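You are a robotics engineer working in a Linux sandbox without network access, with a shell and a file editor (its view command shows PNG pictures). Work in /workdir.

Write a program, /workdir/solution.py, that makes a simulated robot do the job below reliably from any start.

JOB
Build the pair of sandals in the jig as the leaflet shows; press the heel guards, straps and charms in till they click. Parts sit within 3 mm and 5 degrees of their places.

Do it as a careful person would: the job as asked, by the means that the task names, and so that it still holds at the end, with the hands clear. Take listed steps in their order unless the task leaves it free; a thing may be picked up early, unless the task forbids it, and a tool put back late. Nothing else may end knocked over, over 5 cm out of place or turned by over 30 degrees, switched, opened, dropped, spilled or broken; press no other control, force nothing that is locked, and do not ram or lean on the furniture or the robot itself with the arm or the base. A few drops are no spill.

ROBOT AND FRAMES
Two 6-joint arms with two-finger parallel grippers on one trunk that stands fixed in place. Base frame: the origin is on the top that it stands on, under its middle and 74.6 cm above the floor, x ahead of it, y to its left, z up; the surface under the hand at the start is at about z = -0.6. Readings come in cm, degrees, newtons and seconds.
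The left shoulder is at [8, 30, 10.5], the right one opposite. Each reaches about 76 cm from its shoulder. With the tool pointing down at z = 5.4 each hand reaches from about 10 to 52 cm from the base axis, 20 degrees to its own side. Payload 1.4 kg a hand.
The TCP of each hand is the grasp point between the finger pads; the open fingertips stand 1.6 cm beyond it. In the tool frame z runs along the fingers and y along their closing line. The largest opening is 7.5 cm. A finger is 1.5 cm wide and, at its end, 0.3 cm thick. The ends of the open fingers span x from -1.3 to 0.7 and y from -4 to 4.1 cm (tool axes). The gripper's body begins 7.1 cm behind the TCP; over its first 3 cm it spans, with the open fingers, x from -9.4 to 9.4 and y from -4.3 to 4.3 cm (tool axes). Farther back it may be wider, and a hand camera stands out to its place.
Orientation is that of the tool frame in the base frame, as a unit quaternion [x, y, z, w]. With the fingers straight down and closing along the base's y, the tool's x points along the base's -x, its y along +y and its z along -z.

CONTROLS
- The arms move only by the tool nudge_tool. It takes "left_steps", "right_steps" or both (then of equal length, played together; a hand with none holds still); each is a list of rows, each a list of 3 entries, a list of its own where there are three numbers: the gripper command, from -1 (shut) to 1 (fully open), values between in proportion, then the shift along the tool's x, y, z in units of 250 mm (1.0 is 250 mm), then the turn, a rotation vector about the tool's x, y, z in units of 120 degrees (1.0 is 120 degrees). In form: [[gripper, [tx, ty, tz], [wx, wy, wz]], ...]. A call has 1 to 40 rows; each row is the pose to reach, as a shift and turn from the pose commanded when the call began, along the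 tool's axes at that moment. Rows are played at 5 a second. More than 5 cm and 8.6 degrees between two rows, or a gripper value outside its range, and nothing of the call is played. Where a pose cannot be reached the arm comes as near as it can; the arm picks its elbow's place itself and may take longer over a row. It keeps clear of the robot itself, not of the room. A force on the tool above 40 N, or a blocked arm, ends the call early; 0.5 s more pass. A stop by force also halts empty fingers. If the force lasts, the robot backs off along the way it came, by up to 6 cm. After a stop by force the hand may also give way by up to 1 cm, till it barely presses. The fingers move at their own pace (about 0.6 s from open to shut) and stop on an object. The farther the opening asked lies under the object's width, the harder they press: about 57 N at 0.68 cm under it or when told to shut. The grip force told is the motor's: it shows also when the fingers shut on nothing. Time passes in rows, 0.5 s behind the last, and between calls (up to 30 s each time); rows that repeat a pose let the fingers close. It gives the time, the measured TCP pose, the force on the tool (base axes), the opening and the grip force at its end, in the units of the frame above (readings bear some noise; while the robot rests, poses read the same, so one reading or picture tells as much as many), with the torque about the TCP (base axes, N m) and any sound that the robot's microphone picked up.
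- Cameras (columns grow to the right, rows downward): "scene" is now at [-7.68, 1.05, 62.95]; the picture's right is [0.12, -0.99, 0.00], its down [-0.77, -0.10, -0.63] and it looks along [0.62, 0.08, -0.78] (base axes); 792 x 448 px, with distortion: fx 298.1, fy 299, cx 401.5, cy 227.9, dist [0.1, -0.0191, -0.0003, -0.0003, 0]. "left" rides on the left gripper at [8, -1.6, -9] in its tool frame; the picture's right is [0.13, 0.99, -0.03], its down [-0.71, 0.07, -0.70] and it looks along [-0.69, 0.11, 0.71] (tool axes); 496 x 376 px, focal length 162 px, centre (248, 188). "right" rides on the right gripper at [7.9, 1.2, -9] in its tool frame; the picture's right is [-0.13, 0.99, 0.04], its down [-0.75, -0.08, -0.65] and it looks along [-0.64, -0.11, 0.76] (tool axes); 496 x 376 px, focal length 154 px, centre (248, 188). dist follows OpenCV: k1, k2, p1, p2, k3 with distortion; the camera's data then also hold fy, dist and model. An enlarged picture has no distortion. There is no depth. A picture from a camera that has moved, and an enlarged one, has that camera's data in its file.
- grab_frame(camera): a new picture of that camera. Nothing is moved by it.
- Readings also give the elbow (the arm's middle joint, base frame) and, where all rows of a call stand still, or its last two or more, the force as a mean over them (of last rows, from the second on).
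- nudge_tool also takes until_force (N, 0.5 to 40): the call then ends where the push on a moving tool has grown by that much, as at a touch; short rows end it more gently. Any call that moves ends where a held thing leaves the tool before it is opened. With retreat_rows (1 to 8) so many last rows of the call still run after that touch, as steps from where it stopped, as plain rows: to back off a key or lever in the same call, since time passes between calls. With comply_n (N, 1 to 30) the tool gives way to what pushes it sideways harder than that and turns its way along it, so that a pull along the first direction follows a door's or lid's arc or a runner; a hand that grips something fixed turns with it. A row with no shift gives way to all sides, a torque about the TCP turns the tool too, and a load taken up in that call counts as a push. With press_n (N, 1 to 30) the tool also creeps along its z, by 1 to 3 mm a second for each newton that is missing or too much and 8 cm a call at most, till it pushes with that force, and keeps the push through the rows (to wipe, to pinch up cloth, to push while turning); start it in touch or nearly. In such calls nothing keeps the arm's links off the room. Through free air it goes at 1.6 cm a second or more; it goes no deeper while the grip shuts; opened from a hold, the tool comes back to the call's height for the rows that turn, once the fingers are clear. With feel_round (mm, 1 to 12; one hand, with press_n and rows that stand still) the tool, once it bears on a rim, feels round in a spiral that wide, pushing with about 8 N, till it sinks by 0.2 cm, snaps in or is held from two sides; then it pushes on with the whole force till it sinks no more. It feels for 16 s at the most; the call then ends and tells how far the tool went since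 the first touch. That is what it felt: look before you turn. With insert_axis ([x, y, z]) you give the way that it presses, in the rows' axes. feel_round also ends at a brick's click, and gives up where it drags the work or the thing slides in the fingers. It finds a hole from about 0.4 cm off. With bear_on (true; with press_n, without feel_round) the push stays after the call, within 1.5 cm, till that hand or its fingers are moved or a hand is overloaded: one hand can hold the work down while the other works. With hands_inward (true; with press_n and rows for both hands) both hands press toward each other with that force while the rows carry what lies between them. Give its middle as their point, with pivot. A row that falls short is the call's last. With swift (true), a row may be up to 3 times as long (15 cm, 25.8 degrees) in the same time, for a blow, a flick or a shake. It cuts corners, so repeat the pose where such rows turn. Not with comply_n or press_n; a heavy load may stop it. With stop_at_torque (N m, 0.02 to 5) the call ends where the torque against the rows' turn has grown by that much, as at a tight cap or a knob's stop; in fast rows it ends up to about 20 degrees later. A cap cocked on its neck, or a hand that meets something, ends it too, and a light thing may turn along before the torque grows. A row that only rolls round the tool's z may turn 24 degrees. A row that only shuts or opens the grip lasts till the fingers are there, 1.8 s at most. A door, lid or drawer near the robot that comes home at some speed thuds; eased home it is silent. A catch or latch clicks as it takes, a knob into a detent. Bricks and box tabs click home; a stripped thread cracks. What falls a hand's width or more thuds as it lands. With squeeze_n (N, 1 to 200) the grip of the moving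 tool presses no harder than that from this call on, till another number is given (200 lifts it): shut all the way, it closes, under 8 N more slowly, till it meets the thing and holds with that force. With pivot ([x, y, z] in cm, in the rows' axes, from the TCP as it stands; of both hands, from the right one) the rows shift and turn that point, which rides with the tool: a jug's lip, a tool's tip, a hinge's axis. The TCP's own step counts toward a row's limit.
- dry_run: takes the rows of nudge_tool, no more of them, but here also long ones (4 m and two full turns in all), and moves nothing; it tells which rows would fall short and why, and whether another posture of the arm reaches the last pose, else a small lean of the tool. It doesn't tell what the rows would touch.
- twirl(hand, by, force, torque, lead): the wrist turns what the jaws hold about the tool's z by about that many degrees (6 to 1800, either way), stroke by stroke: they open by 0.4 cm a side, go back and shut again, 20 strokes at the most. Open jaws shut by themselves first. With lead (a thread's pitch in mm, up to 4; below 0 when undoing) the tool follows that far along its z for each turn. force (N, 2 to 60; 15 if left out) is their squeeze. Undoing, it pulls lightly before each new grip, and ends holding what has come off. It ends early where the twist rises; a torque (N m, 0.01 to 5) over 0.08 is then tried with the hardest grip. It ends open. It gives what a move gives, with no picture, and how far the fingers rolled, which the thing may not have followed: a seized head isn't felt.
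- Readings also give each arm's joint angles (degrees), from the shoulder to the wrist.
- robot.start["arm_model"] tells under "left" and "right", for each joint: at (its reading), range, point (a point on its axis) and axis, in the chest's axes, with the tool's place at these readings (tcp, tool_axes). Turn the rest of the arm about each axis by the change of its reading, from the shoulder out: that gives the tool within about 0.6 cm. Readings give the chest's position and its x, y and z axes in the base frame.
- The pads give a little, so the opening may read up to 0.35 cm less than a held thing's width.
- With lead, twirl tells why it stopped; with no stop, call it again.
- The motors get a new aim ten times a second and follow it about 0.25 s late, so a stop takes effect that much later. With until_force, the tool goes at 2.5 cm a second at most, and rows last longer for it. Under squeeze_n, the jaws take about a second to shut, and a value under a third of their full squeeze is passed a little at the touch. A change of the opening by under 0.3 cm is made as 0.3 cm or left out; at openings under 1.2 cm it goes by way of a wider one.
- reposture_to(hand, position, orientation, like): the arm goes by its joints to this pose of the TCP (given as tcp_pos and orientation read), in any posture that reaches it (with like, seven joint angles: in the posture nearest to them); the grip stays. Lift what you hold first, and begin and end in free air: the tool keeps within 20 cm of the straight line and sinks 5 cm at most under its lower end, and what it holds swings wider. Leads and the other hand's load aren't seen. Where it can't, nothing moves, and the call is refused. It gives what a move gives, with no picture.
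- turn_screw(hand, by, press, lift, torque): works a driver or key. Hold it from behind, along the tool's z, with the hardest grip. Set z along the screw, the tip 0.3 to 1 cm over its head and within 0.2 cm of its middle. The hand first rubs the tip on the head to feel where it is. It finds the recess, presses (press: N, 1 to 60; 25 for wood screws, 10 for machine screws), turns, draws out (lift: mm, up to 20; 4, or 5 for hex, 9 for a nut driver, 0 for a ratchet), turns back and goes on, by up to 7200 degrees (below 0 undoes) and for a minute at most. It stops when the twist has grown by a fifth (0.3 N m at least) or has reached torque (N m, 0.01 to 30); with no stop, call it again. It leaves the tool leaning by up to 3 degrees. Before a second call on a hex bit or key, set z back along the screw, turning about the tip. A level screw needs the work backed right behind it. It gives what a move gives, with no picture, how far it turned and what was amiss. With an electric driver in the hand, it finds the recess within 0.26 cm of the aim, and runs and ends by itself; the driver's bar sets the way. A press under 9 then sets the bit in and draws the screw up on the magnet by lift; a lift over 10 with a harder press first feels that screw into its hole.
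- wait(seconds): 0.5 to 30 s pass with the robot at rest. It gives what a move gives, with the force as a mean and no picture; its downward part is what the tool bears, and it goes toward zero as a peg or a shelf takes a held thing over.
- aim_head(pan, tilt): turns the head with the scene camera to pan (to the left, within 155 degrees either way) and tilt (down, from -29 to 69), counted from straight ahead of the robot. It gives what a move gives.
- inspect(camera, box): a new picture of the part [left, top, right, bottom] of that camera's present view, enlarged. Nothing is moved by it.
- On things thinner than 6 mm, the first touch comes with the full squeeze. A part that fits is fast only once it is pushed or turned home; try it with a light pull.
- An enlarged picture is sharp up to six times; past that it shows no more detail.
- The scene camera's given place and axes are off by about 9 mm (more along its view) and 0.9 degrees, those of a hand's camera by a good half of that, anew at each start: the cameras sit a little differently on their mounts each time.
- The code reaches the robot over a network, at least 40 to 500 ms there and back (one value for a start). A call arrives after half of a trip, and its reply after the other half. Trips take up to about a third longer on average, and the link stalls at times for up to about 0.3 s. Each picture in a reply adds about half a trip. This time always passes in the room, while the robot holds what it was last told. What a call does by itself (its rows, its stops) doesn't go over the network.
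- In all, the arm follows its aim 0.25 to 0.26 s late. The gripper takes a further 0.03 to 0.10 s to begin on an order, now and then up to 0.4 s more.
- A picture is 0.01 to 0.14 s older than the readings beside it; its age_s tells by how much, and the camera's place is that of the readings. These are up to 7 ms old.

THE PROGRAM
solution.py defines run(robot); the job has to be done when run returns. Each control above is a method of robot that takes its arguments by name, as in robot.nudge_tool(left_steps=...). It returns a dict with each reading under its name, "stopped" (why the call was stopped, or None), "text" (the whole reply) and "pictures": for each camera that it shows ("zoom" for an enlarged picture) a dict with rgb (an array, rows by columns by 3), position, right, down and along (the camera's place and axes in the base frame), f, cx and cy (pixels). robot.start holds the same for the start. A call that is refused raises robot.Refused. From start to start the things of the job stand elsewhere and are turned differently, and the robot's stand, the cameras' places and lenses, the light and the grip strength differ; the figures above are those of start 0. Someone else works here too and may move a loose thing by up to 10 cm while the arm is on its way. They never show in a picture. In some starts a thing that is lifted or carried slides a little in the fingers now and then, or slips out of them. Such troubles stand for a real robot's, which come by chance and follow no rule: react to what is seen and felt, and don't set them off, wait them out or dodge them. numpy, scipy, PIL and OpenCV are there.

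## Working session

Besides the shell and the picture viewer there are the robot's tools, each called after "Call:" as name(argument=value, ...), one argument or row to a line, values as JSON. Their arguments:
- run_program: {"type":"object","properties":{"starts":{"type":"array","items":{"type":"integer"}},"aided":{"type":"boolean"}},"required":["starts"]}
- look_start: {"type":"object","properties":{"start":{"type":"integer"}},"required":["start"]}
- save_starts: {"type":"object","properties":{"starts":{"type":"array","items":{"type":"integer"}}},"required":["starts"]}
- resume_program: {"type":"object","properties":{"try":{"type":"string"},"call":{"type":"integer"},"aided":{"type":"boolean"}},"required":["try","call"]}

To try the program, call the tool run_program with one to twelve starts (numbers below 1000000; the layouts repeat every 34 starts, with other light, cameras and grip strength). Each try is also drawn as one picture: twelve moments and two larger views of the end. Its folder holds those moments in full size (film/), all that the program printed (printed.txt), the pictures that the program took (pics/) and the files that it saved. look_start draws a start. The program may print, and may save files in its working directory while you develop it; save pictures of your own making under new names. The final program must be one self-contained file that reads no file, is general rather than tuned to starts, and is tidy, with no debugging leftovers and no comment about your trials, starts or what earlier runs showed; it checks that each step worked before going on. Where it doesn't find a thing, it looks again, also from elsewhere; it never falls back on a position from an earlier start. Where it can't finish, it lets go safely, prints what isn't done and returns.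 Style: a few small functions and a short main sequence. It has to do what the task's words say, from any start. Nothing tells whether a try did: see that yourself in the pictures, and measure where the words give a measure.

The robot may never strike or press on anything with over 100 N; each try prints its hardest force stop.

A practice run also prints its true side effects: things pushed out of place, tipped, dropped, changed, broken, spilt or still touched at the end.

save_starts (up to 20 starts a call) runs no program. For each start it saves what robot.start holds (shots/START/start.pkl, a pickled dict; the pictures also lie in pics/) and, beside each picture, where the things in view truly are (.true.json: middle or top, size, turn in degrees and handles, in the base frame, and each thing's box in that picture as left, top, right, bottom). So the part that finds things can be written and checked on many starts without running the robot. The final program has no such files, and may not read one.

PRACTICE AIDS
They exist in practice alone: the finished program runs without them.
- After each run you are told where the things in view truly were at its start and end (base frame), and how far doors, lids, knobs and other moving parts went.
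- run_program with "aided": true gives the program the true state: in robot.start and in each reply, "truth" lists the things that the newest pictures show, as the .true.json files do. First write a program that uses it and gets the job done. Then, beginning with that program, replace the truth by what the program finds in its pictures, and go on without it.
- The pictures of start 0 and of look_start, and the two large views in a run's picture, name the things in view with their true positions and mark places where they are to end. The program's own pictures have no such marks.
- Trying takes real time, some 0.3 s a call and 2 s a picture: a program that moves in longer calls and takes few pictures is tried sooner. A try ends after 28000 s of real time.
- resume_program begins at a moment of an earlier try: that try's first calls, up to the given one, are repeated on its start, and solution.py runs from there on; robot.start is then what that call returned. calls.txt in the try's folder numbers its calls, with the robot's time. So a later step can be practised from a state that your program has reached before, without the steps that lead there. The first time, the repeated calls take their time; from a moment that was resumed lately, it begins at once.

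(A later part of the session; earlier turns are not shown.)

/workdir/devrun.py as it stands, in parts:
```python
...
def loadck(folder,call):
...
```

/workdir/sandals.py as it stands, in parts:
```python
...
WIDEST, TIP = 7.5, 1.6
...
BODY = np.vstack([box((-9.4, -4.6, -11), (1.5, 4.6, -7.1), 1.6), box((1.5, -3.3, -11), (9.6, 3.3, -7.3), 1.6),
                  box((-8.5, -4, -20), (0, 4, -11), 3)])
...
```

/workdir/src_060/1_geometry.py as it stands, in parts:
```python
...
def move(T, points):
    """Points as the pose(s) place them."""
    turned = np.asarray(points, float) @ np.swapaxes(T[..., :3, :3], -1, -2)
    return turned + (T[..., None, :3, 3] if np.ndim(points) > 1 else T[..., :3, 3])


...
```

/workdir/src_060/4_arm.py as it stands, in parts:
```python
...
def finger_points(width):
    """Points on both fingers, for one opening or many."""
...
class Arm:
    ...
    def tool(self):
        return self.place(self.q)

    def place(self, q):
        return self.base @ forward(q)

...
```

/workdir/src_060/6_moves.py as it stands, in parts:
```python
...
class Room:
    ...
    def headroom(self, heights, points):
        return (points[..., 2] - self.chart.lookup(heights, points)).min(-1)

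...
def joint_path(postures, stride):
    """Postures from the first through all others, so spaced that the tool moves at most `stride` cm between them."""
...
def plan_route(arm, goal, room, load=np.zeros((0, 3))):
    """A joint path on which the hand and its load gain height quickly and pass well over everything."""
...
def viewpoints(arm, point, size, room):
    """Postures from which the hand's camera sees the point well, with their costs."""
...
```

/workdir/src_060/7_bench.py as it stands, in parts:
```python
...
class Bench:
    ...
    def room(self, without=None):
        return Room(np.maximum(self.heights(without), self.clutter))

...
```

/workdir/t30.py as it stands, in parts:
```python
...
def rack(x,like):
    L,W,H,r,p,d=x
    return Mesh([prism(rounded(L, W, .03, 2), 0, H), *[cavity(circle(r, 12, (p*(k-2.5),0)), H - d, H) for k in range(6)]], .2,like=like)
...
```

View /workdir/v/a.png

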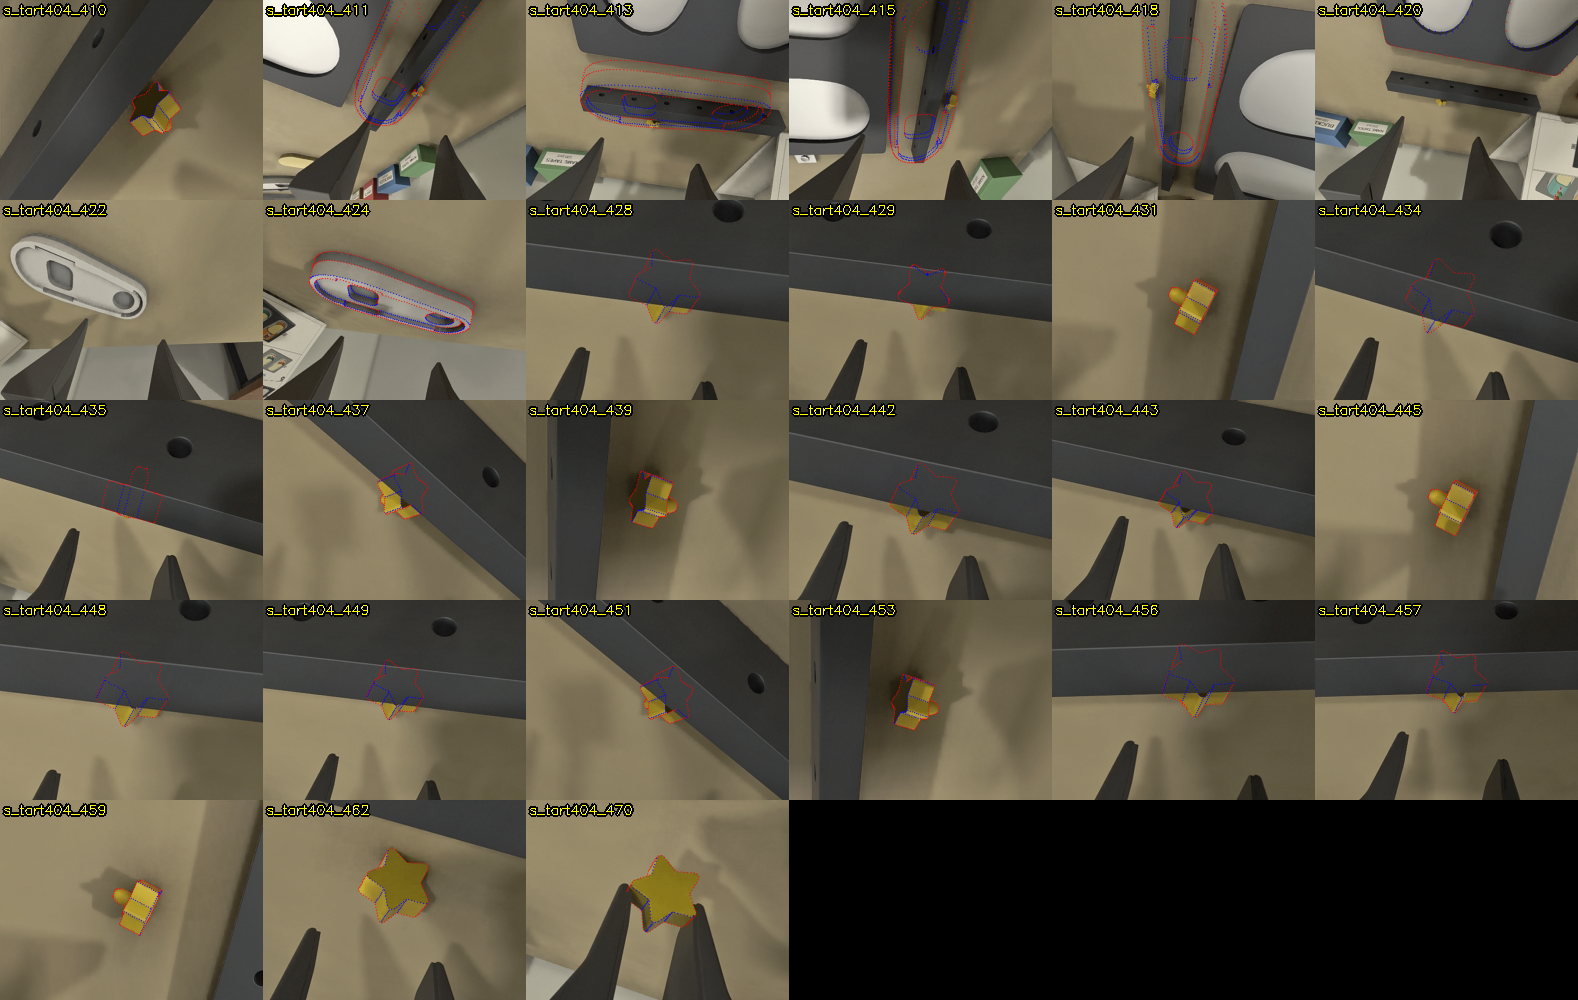

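```bash
cd /workdir; cat src/6_moves.py; grep -n "^ *45[6-9] \|^ *46[0-2] " runs/060_start404/log.txt | cut -c1-200 | head
```

```text
# ------------------------------------------------------------------ keeping clear

def box(low, high, step):
    """Points on a box's faces."""
    sides = [np.linspace(a, b, int((b - a) / step) + 2) for a, b in zip(low, high)]
    grid = np.stack(np.meshgrid(*sides), -1).reshape(-1, 3)
    return grid[((grid == low) | (grid == high)).any(1)]


BODY = np.vstack([box((-9.4, -4.6, -11), (1.5, 4.6, -7.1), 1.6), box((1.5, -3.3, -11), (9.6, 3.3, -7.3), 1.6),
                  box((-8.5, -4, -20), (0, 4, -11), 3)])
BODY_CORNERS = np.vstack([box((-9.4, -4.6, -11), (9.6, 4.6, -7.1), 6), box((-8.5, -4, -20), (0, 4, -19), 9)])
# The right hand as the balls that the robot keeps clear of itself: place, radius, and shift in y for each cm of opening
HAND_BALLS = np.array([(8.4, 1.9, -10.8, 2.9, 0), (-5.8, 0, -9.3, 5.8, 0), *((x, y * side, z, radius, shift * side) for side in (-1, 1)
                      for x, y, z, radius, shift in ((-.8, 3.1, -7.8, 2.6, 0), (-.5, 0, 0, 2.6, .5), (-.3, 1.4, -5.9, 2.9, .5), (-7.7, 1.1, -6.1, 3.4, .5)))])
FOOT_BALLS = np.array([(0, y, z, 3) for y in np.linspace(-7.1, 7.1, 7) for z in (-9, -6)])
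UPPER_ARM_BALLS = np.array([(0, 0, z, 3.2 if z else 3.6) for z in range(0, 27, 3)])
TRUNK_BALLS = np.vstack([(-1.2, 0, 2.6, 5.2), np.linspace((0, 0, 6, 1.4), (-7, 0, 60, 1.4), 19)])
BASE_PLATE = rounded(8.6, 21.7, .2)


def bones(arm, q):
    """Points along the arm's links, from the shoulder to the hand."""
    frames = arm.base @ chain(q)
    local = {1: [(0, 0, 0), (0, 0, 9), (0, 0, 18)], 2: [(0, 0, 0), (-6, 0, 3), (-6, 0, 10), (-6, 0, 17)], 3: [(0, 0, 0), (-4.5, 0, 6)], 5: [(0, 0, 0)]}
    return np.concatenate([move(frames[..., j, :, :], points) for j, points in local.items()], -2)


class Room:
    """The height of all that stands on the table, widened for fingers, hands and links."""
    chart = Chart((-72, -60), (72, 48), .2)

    def __init__(self, heights):
        self.fine = cv2.dilate(heights, cv2.getStructuringElement(cv2.MORPH_CROSS, (3, 3)))
        self.wide, *self.berths = (cv2.dilate(heights, cv2.getStructuringElement(cv2.MORPH_ELLIPSE, (n, n))) for n in (9, 13, 17, 23))
        self.vast = cv2.dilate(heights, np.ones((51, 51), 'uint8'))

    def headroom(self, heights, points):
        return (points[..., 2] - self.chart.lookup(heights, points)).min(-1)

    def crowding(self, points):
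        """How closely the points pass the side of a tall thing, from 0 to 3."""
        return sum((self.chart.lookup(berth, points) > np.maximum(points[..., 2], 8)).any(-1) for berth in self.berths)

    def in_sight(self, eye, point):
        """Whether nothing but the point's close surroundings hides it."""
        ray = point + unit(eye - point)[..., None, :] * np.arange(1.5, 12, .4)[:, None]
        return self.headroom(self.fine, ray) > 0


def stamp(heights, mesh, T):
    """Raises the height map by a shape."""
    triangles = move(T, mesh.tri)
    triangles = triangles[np.cross(triangles[:, 1] - triangles[:, 0], triangles[:, 2] - triangles[:, 0])[:, 2] > 1e-5]
    low = np.maximum(Room.chart.cells(triangles.min((0, 1))).astype(int) - 1, 0)
    area = heights[low[1]:low[1] + int(5 * mesh.size) + 4, low[0]:low[0] + int(5 * mesh.size) + 4]
    layer, tops = np.zeros_like(area), triangles[..., 2].max(1)
    for k in np.argsort(tops) if area.size else []:
        Room.chart.paint(layer, triangles[k, :, :2] - low * Room.chart.step, tops[k])
    for floor in mesh.floors:
        Room.chart.paint(layer, move(T, floor)[:, :2] - low * Room.chart.step, move(T, floor)[:, 2].max())
    np.maximum(area, layer, out=area)


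def bare_table(stand):
    """Height map of the walls, the jig with its bolts and the arms' base plates."""
    x, y, _ = np.moveaxis(Room.chart.points(), -1, 0)
    heights = np.where((x < TABLE[0, 0] - 4) | (y > TABLE[1, 1]), 99, 0).astype('f')
    for outline, height in [(PLATE, JIG_TOP), *((pocket, POCKET_FLOOR) for pocket in POCKETS)]:
        Room.chart.paint(heights, outline, height)
    for side, bolt in zip((-1, 1), BOLTS):
        Room.chart.paint(heights, circle(.6, 12, bolt[:2]), .65)
        Room.chart.paint(heights, move(stand, ring(BASE_PLATE + (6, 30 * side), 0)), 1.3)
    Room.chart.paint(heights, move(stand, ring(circle(6), 0)), 3)
    return heights


def distance(a, b):
    """The least distance between two sets of points."""
    return norm(a[..., None, :] - b[..., None, :, :], axis=-1).min((-1, -2))


def self_gap(arm, q, opening):
    """How far the hand keeps from the trunk and from both arms' feet and upper arms, as the robot reckons it."""
    read, other = q - arm.terms[2], arm.other
    centres = HAND_BALLS[:, :3] + np.multiply.outer(opening, HAND_BALLS[:, 4:] * (0, 1, 0))
    hand = move(arm.place(read), centres * (1, -1 if arm.side == 'left' else 1, 1))
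    pieces = [(arm.base, FOOT_BALLS, 0), (arm.base @ chain(read)[..., 1, :, :], UPPER_ARM_BALLS, 0), (arm.stand, TRUNK_BALLS, .3),
              (other.base, FOOT_BALLS, .8), (other.base @ chain(other.home)[1], UPPER_ARM_BALLS, .8)]
    gaps = [norm(hand[..., None, :] - move(T, balls[:, :3])[..., None, :, :], axis=-1) - balls[:, 3] - doubt for T, balls, doubt in pieces]
    return (np.concatenate(gaps, -1).min(-1) - HAND_BALLS[:, 3]).min(-1)


def arm_is_clear(arm, q, room, margin=.7):
    """Whether the links clear the room and the trunk, and the arm clears the other arm."""
    other, T, links = arm.other, arm.place(q), bones(arm, q)
    hand, other_hand = (move(place, [(-3.8, 0, -6.1), (4, 0, -10)]) for place in (T, other.place(other.home)))
    other_arm = np.vstack([bones(other, other.home), other_hand])
    wrist = move(inv(arm.base), links[..., -1:, :])[..., 0, :2]
    spare = [arm.leeway(q) - 1, norm(wrist, axis=-1) - 5.5, room.headroom(room.vast, links[..., 1:, :]) - 4,
             distance(links, other_arm) - 11.5, distance(links, move(arm.stand, TRUNK_BALLS[:, :3])) - 8.5,
             distance(move(T, BODY_CORNERS), other_arm[2:]) - 6.5, distance(hand, other_hand) - 16.5]
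    return np.min(spare + [abs(q - barred).max(-1) - 6 for barred in arm.barred], 0) > margin


def joint_path(postures, stride):
    """Postures from the first through all others, so spaced that the tool moves at most `stride` cm between them."""
    path = [postures[:1]]
    for a, b in zip(postures, postures[1:]):
        T = forward(np.linspace(a, b, 21))
        fastest = max(norm(gap(T[:-1], T[1:]).reshape(-1, 2, 3) / [[1], [1.8]], axis=2).max(), abs(b - a).max() / 50)
        path.append(np.linspace(a, b, int(np.ceil(20 * fastest / stride)) + 1)[1:])
    return np.vstack(path)


def detours(start, goal):
    """Postures by which a route might lead, the shortest ways first."""
    def vias(q):
        tucked = [np.array([q[0], *middle, 0, q[5]]) for middle in ((-10, 110, 75), (-15, 85, 80))]
        higher = [via for via in (inverse(lift(height) @ forward(q)) for height in (3.5, 2, 1)) if leeway(via) > 1.5]
        raised = [q - (0, back, 0, 0, 0, 0) for back in (0, 5, 10, 16, 24)] + higher[:1]
        return [[via] for via in raised + tucked] + [[q - (0, 6, 0, 0, 0, 0), via] for via in tucked]
    ways = [np.array([start, *a, *b[::-1], goal]) for a in vias(start) for b in vias(goal)]
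    yield from sorted(ways, key=lambda way: norm(np.diff(way, axis=0) * (1, 1, .8, .5, .4, .3), axis=1).sum())
    for _ in range(150):
        yield np.array([start, *(np.array([start, goal]) + RANDOM.normal((0, -10, 0, -5, 0, 0), 14, (2, 6))), goal])


def plan_route(arm, goal, room, load=np.zeros((0, 3))):
    """A joint path on which the hand and its load gain height quickly and pass well over everything."""
    opening = max(arm.width, arm.opening)
    points = np.vstack([BODY, finger_points(opening)[::3], load])
    least_gap = min(1, *self_gap(arm, np.array([arm.q, goal]), opening)) - .25
    for height, way in itertools.product((2.5, 1.4), detours(arm.q, goal) if arm.leeway(goal) > 0 else []):
        path = joint_path(way, 1.2)
        T = arm.place(path)
        travelled = np.r_[0, norm(np.diff(T[:, :2, 3], axis=0), axis=1).cumsum()]
        free = room.headroom(room.wide, move(T, points))
        needed = np.minimum(height, np.minimum(free[0] + .4 * travelled, free[-1] + .4 * (travelled[-1] - travelled)))
        clear = arm_is_clear(arm, path, room, 0) & (self_gap(arm, path, opening) > least_gap)
        crowding = room.crowding(move(T, points)) * (height > 2)
        if (free > needed - .3).all() and crowding.max() <= crowding[[0, -1]].max() and clear[clear.argmax():].all() and clear[:8].any():
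            return way
    raise Trouble('no clear way for the %s arm' % arm.side)


def travel(arm, goal, room, load=np.zeros((0, 3))):
    """Follows a clear route to the posture; slowly where it passes tall things, as a fast arm cuts corners."""
    way = plan_route(arm, goal, room, load)
    passed = move(arm.place(joint_path(way, 3)), np.vstack([BODY_CORNERS, finger_points(max(arm.width, arm.opening))[::9]]))
    tight = (Room.chart.lookup(room.vast, passed) > np.maximum(passed[..., 2], 8)).any()
    path = joint_path(np.vstack([arm.command, arm.commands(way[1:])]), 1.5 if tight else 3.2 if len(load) else 4.3)
    arm.play(np.vstack([path[1:], path[-1:]]))
    log('  travelled', tight, norm(gap(arm.place(goal), arm.tool)[:3])) if tight or norm(gap(arm.place(goal), arm.tool)[:3]) > 1.5 else 0  # DEV
    if norm(gap(arm.place(goal), arm.tool)[:3]) > 2.5:
        arm.barred.append(goal)
        arm.synchronise()
        raise Trouble('the %s arm is held up' % arm.side)


def park(arm, room, swing=50, bow=-30):
    """Raises the arm out of the other one's way, swung outward and bowed forward by as nearly these angles as it can."""
    wanted = swing if arm.side == 'left' else -swing, bow
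    for turned, shoulder in sorted(itertools.product(range(-60, 61, 10), range(-30, 21, 10)), key=lambda way: abs(np.subtract(way, wanted)) @ (3, 1)):
        q = np.array([turned, shoulder, 55 - .8 * shoulder, 75, 0, 0])
        if arm_is_clear(arm, q, room) and room.headroom(room.wide, move(arm.place(q), np.vstack([BODY, (0, 0, TIP)]))) > 2:
            arm.home = q
            return travel(arm, q, room) if abs(arm.q - q).max() > 5 else None
    raise Trouble('no room to park the %s arm' % arm.side)


def natural(arm, point, lean, twist):
    """Tool orientations at a point: leaning outward from the arm's base, and twisted about the tool's axis."""
    radial = point - arm.base[:3, 3]
    return turn('z', np.degrees(np.arctan2(radial[1], radial[0]))) @ turn('y', 180. - lean) @ turn('z', twist)


def viewpoints(arm, point, size, room):
    """Postures from which the hand's camera sees the point well, with their costs."""
    spots = np.array([(1.5, 0, 7), (3, 0, 10), (-3, 0, 9), (-6, 0, 14)]) * (1, 1, 1 + size / 50)
    aside, lean, twist, spot = np.transpose(list(itertools.product((0, -45, 45), range(-30, 46, 15), range(-90, 91, 30), range(4))))
    R = turn('z', aside) @ natural(arm, point, lean, twist)
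    T = pose(point - (R[:, :3, :3] @ spots[spot, :, None])[..., 0], R)
    q = arm.joints(T)
    good = arm.leeway(q) > 3
    T, q, cost = T[good], q[good], (abs(aside) / 15 + np.maximum(lean, -3 * lean) / 20 + abs(twist) / 90 + spot)[good]
    hand = move(T, np.vstack([BODY, finger_points(WIDEST)]))
    good = arm_is_clear(arm, q, room) & (room.headroom(room.wide, hand) > 1.5) & (self_gap(arm, q, WIDEST) > 1)
    eye = (T @ arm.mount)[:, :3, 3]
    past_shoulder = distance(np.linspace(eye, point, 12, axis=1), bones(arm, q)[:, :1])
    return q[good], (cost + 3 * room.crowding(hand) + 4 * ~room.in_sight(eye, point) + 2 * (8 - past_shoulder).clip(0))[good]
256:456 891s   refit yellow star charm 0.27 [-0.23 -0.34 -0.16 -0.87 -1.21  1.06]
257:457 891s  recognise yellow star charm -> yellow star charm 0.12 [ -0.2   -0.8    0.18  36.33 135.56  -3.69] tilt 86.98 low 0.15 
258:457 891s TROUBLE yellow star charm the yellow star charm has moved
259:459 896s  recognise yellow star charm -> yellow star charm 0.92 [-0.15  0.02 -0.11 -0.59 -1.09  1.11] tilt 89.71 low -0.12 
260:459 896s  aside yellow star charm left 20.94 None [ 23.28 -18.81] tilt 90.0 45.41 tool 31.2 16.23 pad [0.41 1.63] w 1.65 2.75
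261:462 902s   refit yellow star charm 0.86 [ 0.21  0.03 -0.15  0.28 -0.73 -1.27]
```

```bash
cd /workdir; cat src/7_bench.py; cat t93.py | head -30
```

```text
# ------------------------------------------------------------------ getting to know the work place

def pocket_white(view, jig=np.eye(4)):
    """The colour of the pockets' light grey floors."""
    spots = ring([(x * side, y) for side in (-1, 1) for x in (4, 5, 6) for y in range(-5, 6)], POCKET_FLOOR)
    pixels = view.project(move(jig, spots))
    x, y = pixels[view.shows(pixels)].round().astype(int).T
    colours = view.rgb[y, x].astype(float)
    return np.median(colours[colours.min(1) >= np.median(colours.min(1))], 0)


def sight_jig(view):
    """Where the jig seems to be, for a camera whose pose may be a few centimetres and degrees off."""
    chart = Chart((-18, -18), (18, 18), .25)
    fits = match_outlines(view, chart, .7, [PLATE, *POCKETS], np.arange(-12, 13, 2))
    guess = peaks(chart, .7 - JIG_TOP, *fits, 1, 1)[0][1]
    best = guess, 0
    for shake in range(12):
        start = nudged(guess, RANDOM.normal(0, (.4, .4, .8, 3, 3, 1)) * (shake > 0))
        best = max(best, fit(JIG, guess, [view], (5, 5, 5, 9, 9, 9), scales=(6, 4, 3, 2, 1, 1), start=start), key=lambda f: f[1])
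        if best[1] > .65:
            break
    return best


def calibrate(arm, room):
    """Shows the jig to the hand's camera from all round, and fits the arm's errors to that."""
    middle, visited, whites = np.array([0, 0, JIG_TOP]), [], []
    spots = [middle + (x, y, 0) for x, y in ((0, 0), (-4, -4), (4, -4), (4, 4), (-4, 4))]
    for _ in range(18):
        q, cost = (np.concatenate(column) for column in zip(*(viewpoints(arm, spot, 30, room) for spot in spots)))
        novelty = np.min([norm((q - v) * (2, 1, 1, 1, 1, .5), axis=1) for v in visited], 0) if visited else 0
        visited.append(q[np.argmax(novelty - 8 * cost)])
        try:
            travel(arm, visited[-1], room)
        except Trouble:
            continue
        view = arm.view(middle, 26)
        T, score = fit(JIG, np.eye(4), [view], (1, 1, 1, 3, 3, 3), scales=(4, 3, 2, 1, 1))
        if score < .65:
            T, score = sight_jig(view)
        log('jig', arm.side, score, gap(np.eye(4), T))  # DEV
        if score > .55:
            arm.sightings.append((arm.read, arm.command - arm.read, inv(view.T) @ T))
            arm.calibrate()
            whites.append(pocket_white(view, T))
            arm.white = np.median(whites, 0)
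        if len(arm.sightings) >= 10:
            log('calibrated', arm.side, arm.calibrate().std(0), arm.white)  # DEV
            return
    raise Trouble('the %s camera does not make out the jig' % arm.side)


def scene_tiles(robot, whole):
    """Enlarged pictures that together cover the table within the arms' reach."""
    pixels = whole.project(Chart((-12, -76), (76, 76), 2).points().reshape(-1, 3))
    pixels = pixels[whole.shows(pixels)]
    width, height = whole.size // 4
    for top in np.arange(pixels[:, 1].min(), pixels[:, 1].max(), height - 8).clip(0, whole.size[1] - height):
        row = pixels[abs(pixels[:, 1] - top - height / 2) < height / 2, 0]
        for left in np.linspace(row.min(), row.max() - width, int(np.ceil((np.ptp(row) - 10) / (width - 10)))).clip(0):
            reply = robot.inspect(camera='scene', box=[int(left), int(top), int(left + width), int(top + height)])
            yield reply['pictures']['zoom']


def scene_view(robot):
    picture = robot.grab_frame(camera='scene')['pictures']['scene']
    return View(picture, camera_pose(picture))


def find_stand(robot):
    """The robot's pose in the jig's frame, roughly."""
    for pan in (0, 20, -20):
        robot.aim_head(pan=pan, tilt=60)
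        T, score = find_jig(scene_view(robot))
        if score > .45:
            robot.aim_head(pan=float(.5 * np.degrees(np.arctan2(T[1, 3], T[0, 3]))), tilt=60)
            return inv(T)
    raise Trouble('the jig is not in sight')


def overview(robot, stand, earlier=None):
    """A sharp picture of the whole table. Its camera is placed by the jig, or as in an earlier one."""
    picture = stitch(list(scene_tiles(robot, scene_view(robot))))
    if earlier:
        return View(picture, *earlier)
    view = View(picture, stand @ camera_pose(picture))
    T, score = fit(JIG, np.eye(4), [view.cropped((0, 0, 0), 34)], (1.5, 1.5, 1.5, 1, 1, 3), scales=(5, 3, 2, 1, 1))
    view.T = inv(T) @ view.T
    view.white = pocket_white(view)
    log('overview', score, gap(np.eye(4), T), view.white)  # DEV
    return view


def robot_silhouette(view, arms):
    """Mask of what the robot itself covers in the view."""
    ball, stand = box((-3.2,) * 3, (3.2,) * 3, 10), arms[0].stand
    pieces = [move(stand, np.vstack([ring(circle(5.5), 0), ring(circle(2.5, 8, (-8, 0)), 35)]))]
    for arm in arms:
        joints = np.vstack([move(arm.base, (0, 0, -7)), bones(arm, arm.q)[[0, 3, 4, 7, 8, 9]]])
        pieces += [np.vstack([a + ball, b + ball]) for a, b in zip(joints, joints[1:])]
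        pieces += [move(arm.tool, np.vstack([BODY_CORNERS, finger_points(WIDEST)])), move(arm.base, ring(BASE_PLATE, -10))]
    return np.any([silhouette(view, piece) for piece in pieces], 0)


def feel_height(arm, room):
    """Touches the jig with the shut fingers, to learn how far they stand from the camera."""
    spots = ring([(0, y) for y in range(-8, 9, 2)], JIG_TOP)
    spots = spots[Room.chart.lookup(room.wide, spots) <= JIG_TOP + .01]
    grasps = make_grasps([((0, 0, 0), 0, 0, 0), ((0, 0, 0), 90, 0, 0)], np.arange(-15., 16, 5), [(.07, 0, 0)], (0,))
    costs = workable(arm, lift(.6) @ pose(spots), grasps, np.zeros((len(spots), len(grasps.pose))), room, 1)
    if np.isfinite(costs).any():
        i, k = np.unravel_index(costs.argmin(), costs.shape)
        T, arm.opening = pose(spots[i]) @ grasps.pose[k], 0
        travel(arm, arm.joints(lift(1.5) @ T), room)
        arm.touch_down(T, JIG_TOP)
        log('touch', arm.side, move(arm.tool, finger_points(0))[:, 2].min() - JIG_TOP, arm.terms[1, :3])  # DEV
        arm.touches.append((arm.read, arm.command - arm.read))
        arm.calibrate()
        arm.rise(2)


def hover(part, T, heights):
    """How far a part at T would float over what lies under it; below 0 if it would be sunk in that."""
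    points = move(T, part.mesh.points)
    drops = points[:, 2].min() - Room.chart.lookup(heights, points)
    return drops[abs(drops).argmin()]


class Bench:
    """The two arms, and what is known of the things on the table."""

    def __init__(self, robot):
        self.robot, self.stand, self.active, self.scene_camera = robot, find_stand(robot), None, None
        self.rack, self.parts = make_parts()
        self.jig, self.ground = self.parts[0].host, bare_table(self.stand)
        self.arms = left, right = Arm(robot, 'left', self.stand), Arm(robot, 'right', self.stand)
        left.other, right.other = right, left
        self.clutter = (4.7 + 1.2 * (Room.chart.points()[..., 1] - 15).clip(0, 18)).astype('f')
        self.unseen = np.ones(PLAN.shape, bool)

    def things(self):
        return [thing for thing in (self.jig, self.rack, *self.parts) if thing.T is not None]

    def loose(self):
        return [part for part in self.parts if part.T is not None and not part.placed and all(part is not arm.load for arm in self.arms)]

    def neighbours(self, part, reach):
        distances = {other: part.distance_to([*other.outline, other.middle]) for other in self.loose() if other is not part}
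        return [other for other in sorted(distances, key=distances.get) if distances[other] < reach]

    def at_rest(self, part, T):
        """The pose, freed of small errors in tilt and height."""
        rests = np.concatenate(part.symmetry[:, :3, :3] @ np.transpose(part.rests), 1).T @ T[:3, :3].T
        middle, level = pose(move(T, part.mesh.middle)), rests[:, 2].min() < -.995
        if level:
            T = middle @ righted(rests[rests[:, 2].argmin()]) @ inv(middle) @ T
        drop = hover(part, T, self.heights(part))
        return lift(-drop * (drop < .62 * level)) @ T

    def confirm(self, part, T):
        """Takes a part's pose from a close look. A small unknown thing there was this part, and a large one ends beside it."""
        part.T, part.confirmed, part.seen_closely, part.searches, part.hints = T, True, True, [], []
        if not in_its_host(part):
            part.T = self.at_rest(part, T)
        for patch in self.unknown_things():
            self.clutter[patch & Room.chart.lookup(patch, [part.middle[:2], *part.outline]).any()] = 0
        around = norm(Room.chart.points() - part.middle, axis=-1) < part.mesh.size / 2 + 3
        for _ in range(8):
            if Room.chart.lookup(self.clutter, part.outline + .6 * unit(part.outline - part.middle[:2])).any():
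                self.clutter[around] = cv2.erode(self.clutter, None)[around]

    def lying_on(self, part):
        return [other for other in self.neighbours(part, 0) if other.middle[2] > part.middle[2] + .3 and other.mesh.size < part.mesh.size]

    def in_the_way(self, part):
        """Loose parts that lie on this one or on the jig, or behind the jig where the sandals would bar the way to them."""
        others = sorted((other for other in self.loose() if other is not part), key=lambda other: other.middle[1])
        behind = [other for other in others if abs(other.middle[0]) < 22 and other.middle[1] > (9 if other.kind == 'charm' else 19)]
        return self.lying_on(part) + [other for other in others if self.jig.distance_to([other.middle]) < -.3] + behind

    def heights(self, without=None):
        heights = self.ground.copy()
        for thing in self.things()[1:]:
            if thing is not without and all(thing is not arm.load for arm in self.arms):
                stamp(heights, thing.mesh, thing.T)
        return heights

    def room(self, without=None):
        return Room(np.maximum(self.heights(without), self.clutter))

    def blockers(self, arm, thing):
        """Triangles of all that may hide the thing from the hand's camera."""
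        near = [other for other in self.things()[1:] if other is not thing and thing.distance_to([*other.outline, other.middle]) < 3]
        return np.vstack([move(arm.tool, finger_triangles(arm.width)), *(move(lift(.06) @ other.T, other.mesh.tri) for other in near)])

    def viewpoints(self, point, size, tried=()):
        """Ways to look at a point, unlike those tried, the best first: cost, line of sight, posture and arm."""
        room, options = self.room(), []
        for arm in self.arms:
            q, cost = viewpoints(arm, point, size, room)
            sight = unit((arm.place(q) @ arm.mount)[:, :3, 3] - point)
            cost += norm(point - arm.base[:3, 3]) / 12 + (arm is not self.active) + sum(5 * (sight @ way) ** 12 for way in tried)
            options += zip(cost, sight, q, itertools.repeat(arm))
        return sorted(options, key=lambda option: option[0])

    def go(self, arm, q, opening=None):
        """Takes an arm, with what it holds, to a posture, once the other arm is out of its way."""
        room = self.room()
        park(arm.other, room)
        self.active, arm.handled = arm, arm.load
        if arm.load:
            samples = arm.load.mesh.points[::len(arm.load.mesh.points) // 80]
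            return travel(arm, q, room, move(inv(arm.grasp), samples))
        cramped = self_gap(arm, np.array([arm.q, q]), WIDEST).min() < 2
        if cramped:  # open fingers take up more room
            arm.grip(min(opening, arm.opening))
            travel(arm, q, room)
            return arm.grip(opening)
        arm.opening = opening
        travel(arm, q, room)

    def raise_arms(self, *posture):
        """Parks both arms, first the one that has been at work. An arm that is stopped tries again."""
        for arm in sorted(self.arms, key=lambda arm: arm is not self.active) * 2:
            with contextlib.suppress(Trouble):
                park(arm, self.room(), *posture)

    def survey(self, bow):
        """Looks over the table for all that has no known place. What the arms hide depends on how far they bow."""
        self.raise_arms(0, bow)
        view = overview(self.robot, self.stand, self.scene_camera)
        self.scene_camera = view.T, view.white
        wanted = [thing for thing in (self.rack, *self.parts) if thing.T is None]
        clutter, unseen = find_parts(view, wanted, self.things(), self.ground, robot_silhouette(view, self.arms))
        clutter = np.where(self.unseen, clutter, (clutter | unseen) & (Room.chart.lookup(self.clutter, PLAN.points()) > 0))
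        self.unseen &= unseen
        self.clutter = clutter_heights(clutter, self.unseen)
        snap_plan(self, view)  # DEV
        self.raise_arms()

    def look_over(self, point):
        """Looks round a point on the table with a hand's camera, for all that has no known place."""
        for _, _, q, arm in self.viewpoints(point, 30)[:1]:
            self.go(arm, q, WIDEST)
            view = arm.view(point, 26)
            hand = np.any([silhouette(view, move(arm.tool, np.vstack(finger_rings(WIDEST, side)))) for side in (-1, 1)], 0)
            region = (norm(PLAN.points() - point, axis=-1) < 20) & (Room.chart.lookup(self.clutter, PLAN.points()) < 4)
            find_parts(view, [part for part in self.parts if part.T is None], self.things(), self.ground, hand, .48, region)
            log(' look_over', point, [p.name for p in self.parts if p.T is None]); snap(view, self.jig, self.jig.T)  # DEV

    def unknown_things(self):
        """Masks of the low things on the table that have not been recognised."""
        labels, count = ndimage.label(self.clutter > 0)
        return [labels == k for k in range(1, count + 1) if self.clutter[labels == k].max() < 4]

    def searches(self, part):
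        """Ways to look for a part: where it was last, among unknown things, where the scene camera sees badly, and everywhere."""
        first = [np.zeros(3), *move(self.stand, [(16, 40, 0), (16, -40, 0)])]
        rest = [*ring(circle(9, 4), 0), *move(self.stand, [(x, y, 0) for x in (18, 36, 54, 0) for y in range(-54, 55, 18)])]
        unknown = [Room.chart.points()[patch].mean(0) for patch in self.unknown_things() if (self.ground[patch] > 0).mean() < .3]
        ways = [(self.look_over, part.last_places[-1:]), (part.follow_hint, [.24] * 3), (self.look_over, sorted(unknown, key=norm)[:5] + first),
                (self.survey, (-30, 20)), (part.follow_hint, [.24] * 4), (self.look_over, rest), (part.follow_hint, [.24] * 4)]
        return [(search, where) for search, wheres in ways for where in wheres]

    def find(self, part):
        """Goes on with the search for a part till there is something that may be it."""
        part.searches = part.searches or self.searches(part)
        while part.searches:
            search, where = part.searches.pop(0)
            with contextlib.suppress(Trouble):
                search(where)
            if part.T is not None:
                return
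        part.wrong_places = []
        raise Trouble('the %s is not in sight' % part.name)

    def prepare(self):
        self.survey(-30)
        for arm in self.arms:
            self.raise_arms()
            calibrate(arm, self.room())
            with contextlib.suppress(Trouble):
                feel_height(arm, self.room())
            self.active, arm.stand = arm, arm.base @ inv(arm.mounting)
        self.stand = (self.arms[0].stand + self.arms[1].stand) / 2
        self.ground = bare_table(self.stand)
        self.survey(20)
import sys,pickle
A=sys.argv[1:];sys.argv=sys.argv[:1]
from t81 import *
import devrun
b=devrun.loadck(A[0],int(A[1]));p=b.parts[int(A[2])]
if len(A)>3:b.confirm(p,pickle.load(open('runs/%s/snaps/%04d.pkl'%(A[0],int(A[3])),'rb'))['T'])
print(p.middle,heading(p.T),[(norm((p.middle-a.base[:3,3])[:2]).round(1),a.base[:3,3].round(1),a.terms[2].round(1)) for a in b.arms])
for roll in (0,9,-9,17,-17,24,-24):
    g=grasps_of(p,END_PINCHES.get(p.kind,[]),roll);why(b,p,g,roll);print('   ',[len(ways_to_take(a,p,b.room(p),g).pose) for a in b.arms])
```

```bash
cd /workdir; export OPENBLAS_NUM_THREADS=1; cat > t104.py <<'E'
import sys,pickle
A=sys.argv[1:];sys.argv=sys.argv[:1]
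from t81 import *
import devrun
np.set_printoptions(precision=2,suppress=True,linewidth=200)
for ck in (429,435,443,449,457):
    b=devrun.loadck('060_start404',ck);p=b.parts[14];arm=b.arms[0];room=b.room()
    print(ck,'rack',b.rack.T[:3,3],move(b.rack.T,b.rack.mesh.hull)[:,2].max(),np.ptp(move(b.rack.T,b.rack.mesh.hull),axis=0),'tool',arm.tool[:3,3],arm.tool[:3,2],arm.width)
    _,sight,q,a=b.viewpoints(p.middle,p.mesh.size,p.sights[-2:])[0]
    a.opening=WIDEST
    way=plan_route(a,q,room);path=joint_path(way,1.2);T=a.place(path)
    print(a.side,len(way));print(' wide',room.headroom(room.wide,move(T,finger_points(WIDEST)))[:10]);print(' fine',room.headroom(room.fine,move(T,finger_points(WIDEST)))[:10]);print(' narrow',room.headroom(room.wide,move(T,finger_points(arm.width)))[:10]);print(' body',room.headroom(room.wide,move(T,BODY))[:10]);print(' z',T[:10,2,3],' y',T[:10,1,3])
E
python3 t104.py 2>&1 | grep -v Warn; grep -n "rack" src/*.py | cut -c1-220
```

```text
429 rack [ 0.02 15.69  1.2 ] 2.8378537891601328 [22.02  1.8   3.3 ] tool [ 3.07 17.3   4.7 ] [ 0.1   0.39 -0.92] 2.75
left 4
 wide [0.15 1.24 2.33 3.64 4.74 4.73 4.73 4.73 4.73 4.74]
 fine [0.88 2.33 3.41 5.02 6.1  6.1  6.1  6.11 6.11 6.12]
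 narrow [1.24 2.5  3.6  4.7  5.95 5.72 5.63 5.55 5.46 5.4 ]
 body [6.53 7.38 8.22 9.06 9.89 9.86 9.81 9.78 9.75 9.73]
 z [4.7  5.79 6.89 7.99 9.09 9.02 8.96 8.9  8.84 8.79]  y [17.3  17.4  17.48 17.54 17.57 17.45 17.33 17.21 17.1  17.  ]
435 rack [ 0.02 15.69  1.2 ] 2.8378537891601328 [22.02  1.8   3.3 ] tool [ 2.49 17.16  4.14] [ 0.26  0.44 -0.86] 2.75
left 4
 wide [0.21 0.48 0.75 1.02 1.28 1.09 0.78 0.53 0.76 0.98]
 fine [0.69 0.96 1.23 1.5  1.98 2.25 1.9  2.03 1.42 1.19]
 narrow [0.81 0.78 1.03 1.03 1.11 1.2  1.19 1.01 1.25 1.48]
 body [4.65 4.73 5.02 5.3  5.58 5.61 5.87 6.14 6.4  6.66]
 z [4.14 4.39 4.63 4.87 5.12 5.36 5.61 5.85 6.09 6.34]  y [17.16 17.02 16.89 16.76 16.64 16.52 16.4  16.29 16.19 16.08]
443 rack [ 0.02 15.69  1.2 ] 2.8378537891601328 [22.02  1.8   3.3 ] tool [ 2.78 17.36  4.16] [ 0.22  0.25 -0.94] 2.76
left 4
 wide [0.21 1.29 2.37 3.46 4.54 4.57 4.59 4.62 4.64 4.9 ]
 fine [0.49 2.09 3.49 4.62 6.19 6.21 6.16 6.11 6.06 6.02]
 narrow [0.61 1.76 2.86 4.35 5.45 5.04 5.01 4.99 4.97 4.95]
 body [ 6.82  7.7   8.56  9.42 10.27 10.33 10.38 10.44 10.26 10.32]
 z [4.16 5.25 6.35 7.44 8.54 8.53 8.51 8.5  8.49 8.47]  y [17.36 17.48 17.57 17.64 17.68 17.57 17.45 17.35 17.24 17.14]
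449 rack [ 0.02 15.69  1.2 ] 2.8378537891601328 [22.02  1.8   3.3 ] tool [ 3.01 17.5   5.13] [ 0.11  0.4  -0.91] 2.75
left 4
 wide [0.57 0.78 1.   1.21 1.42 1.64 1.85 2.29 1.87 1.54]
 fine [1.66 1.88 2.09 2.31 3.05 3.26 3.47 3.68 3.79 3.1 ]
 narrow [2.16 2.34 2.17 2.22 2.38 2.43 2.38 2.56 2.13 2.05]
 body [6.86 6.93 7.   7.03 7.09 7.15 7.22 7.29 7.36 7.43]
 z [5.13 5.3  5.46 5.62 5.78 5.94 6.1  6.26 6.42 6.58]  y [17.5  17.39 17.27 17.16 17.05 16.94 16.82 16.71 16.6  16.48]
457 rack [ 0.02 15.69  1.2 ] 2.8378537891601328 [22.02  1.8   3.3 ] tool [ 3.23 17.3   4.52] [-0.06  0.33 -0.94] 2.75
left 4
 wide [-0.63 -0.55 -0.47 -0.38 -0.29 -0.2  -0.1  -0.    0.1   0.2 ]
 fine [-0.4  -0.09 -0.    0.08  0.17  0.55  0.65  1.12  1.23  1.58]
 narrow [0.69 0.51 0.34 0.35 0.41 0.24 0.31 0.14 0.21 0.28]
 body [7.44 7.45 7.46 7.64 7.65 7.67 7.7  7.81 7.84 7.87]
 z [4.52 4.55 4.59 4.62 4.66 4.7  4.74 4.79 4.84 4.89]  y [17.3  17.19 17.08 16.98 16.89 16.8  16.71 16.63 16.55 16.47]
src/2_parts.py:59:def rack_mesh():
src/2_parts.py:131:        self.rests += [np.array([0, -1., 0])] * (kind == 'rack')
src/2_parts.py:181:    """The rack, and the parts in the order of the leaflet."""
src/2_parts.py:204:    return Part('rack', 'rack', rack_mesh(), 'dark', folds(2)), parts
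src/5_survey.py:126:        likeness = cv2.GaussianBlur(shade * allowed, (0, 0), sigma) - .8 * cv2.blur(shade, (int(7 * sigma),) * 2) * (part.kind != 'rack')
src/5_survey.py:197:            sets, support = [part.poses_at(spot, 8 + 30 / part.mesh.size) for spot in spots], heights * (part.kind != 'rack')
src/7_bench.py:137:        self.rack, self.parts = make_parts()
src/7_bench.py:145:        return [thing for thing in (self.jig, self.rack, *self.parts) if thing.T is not None]
src/7_bench.py:236:        wanted = [thing for thing in (self.rack, *self.parts) if thing.T is None]
```

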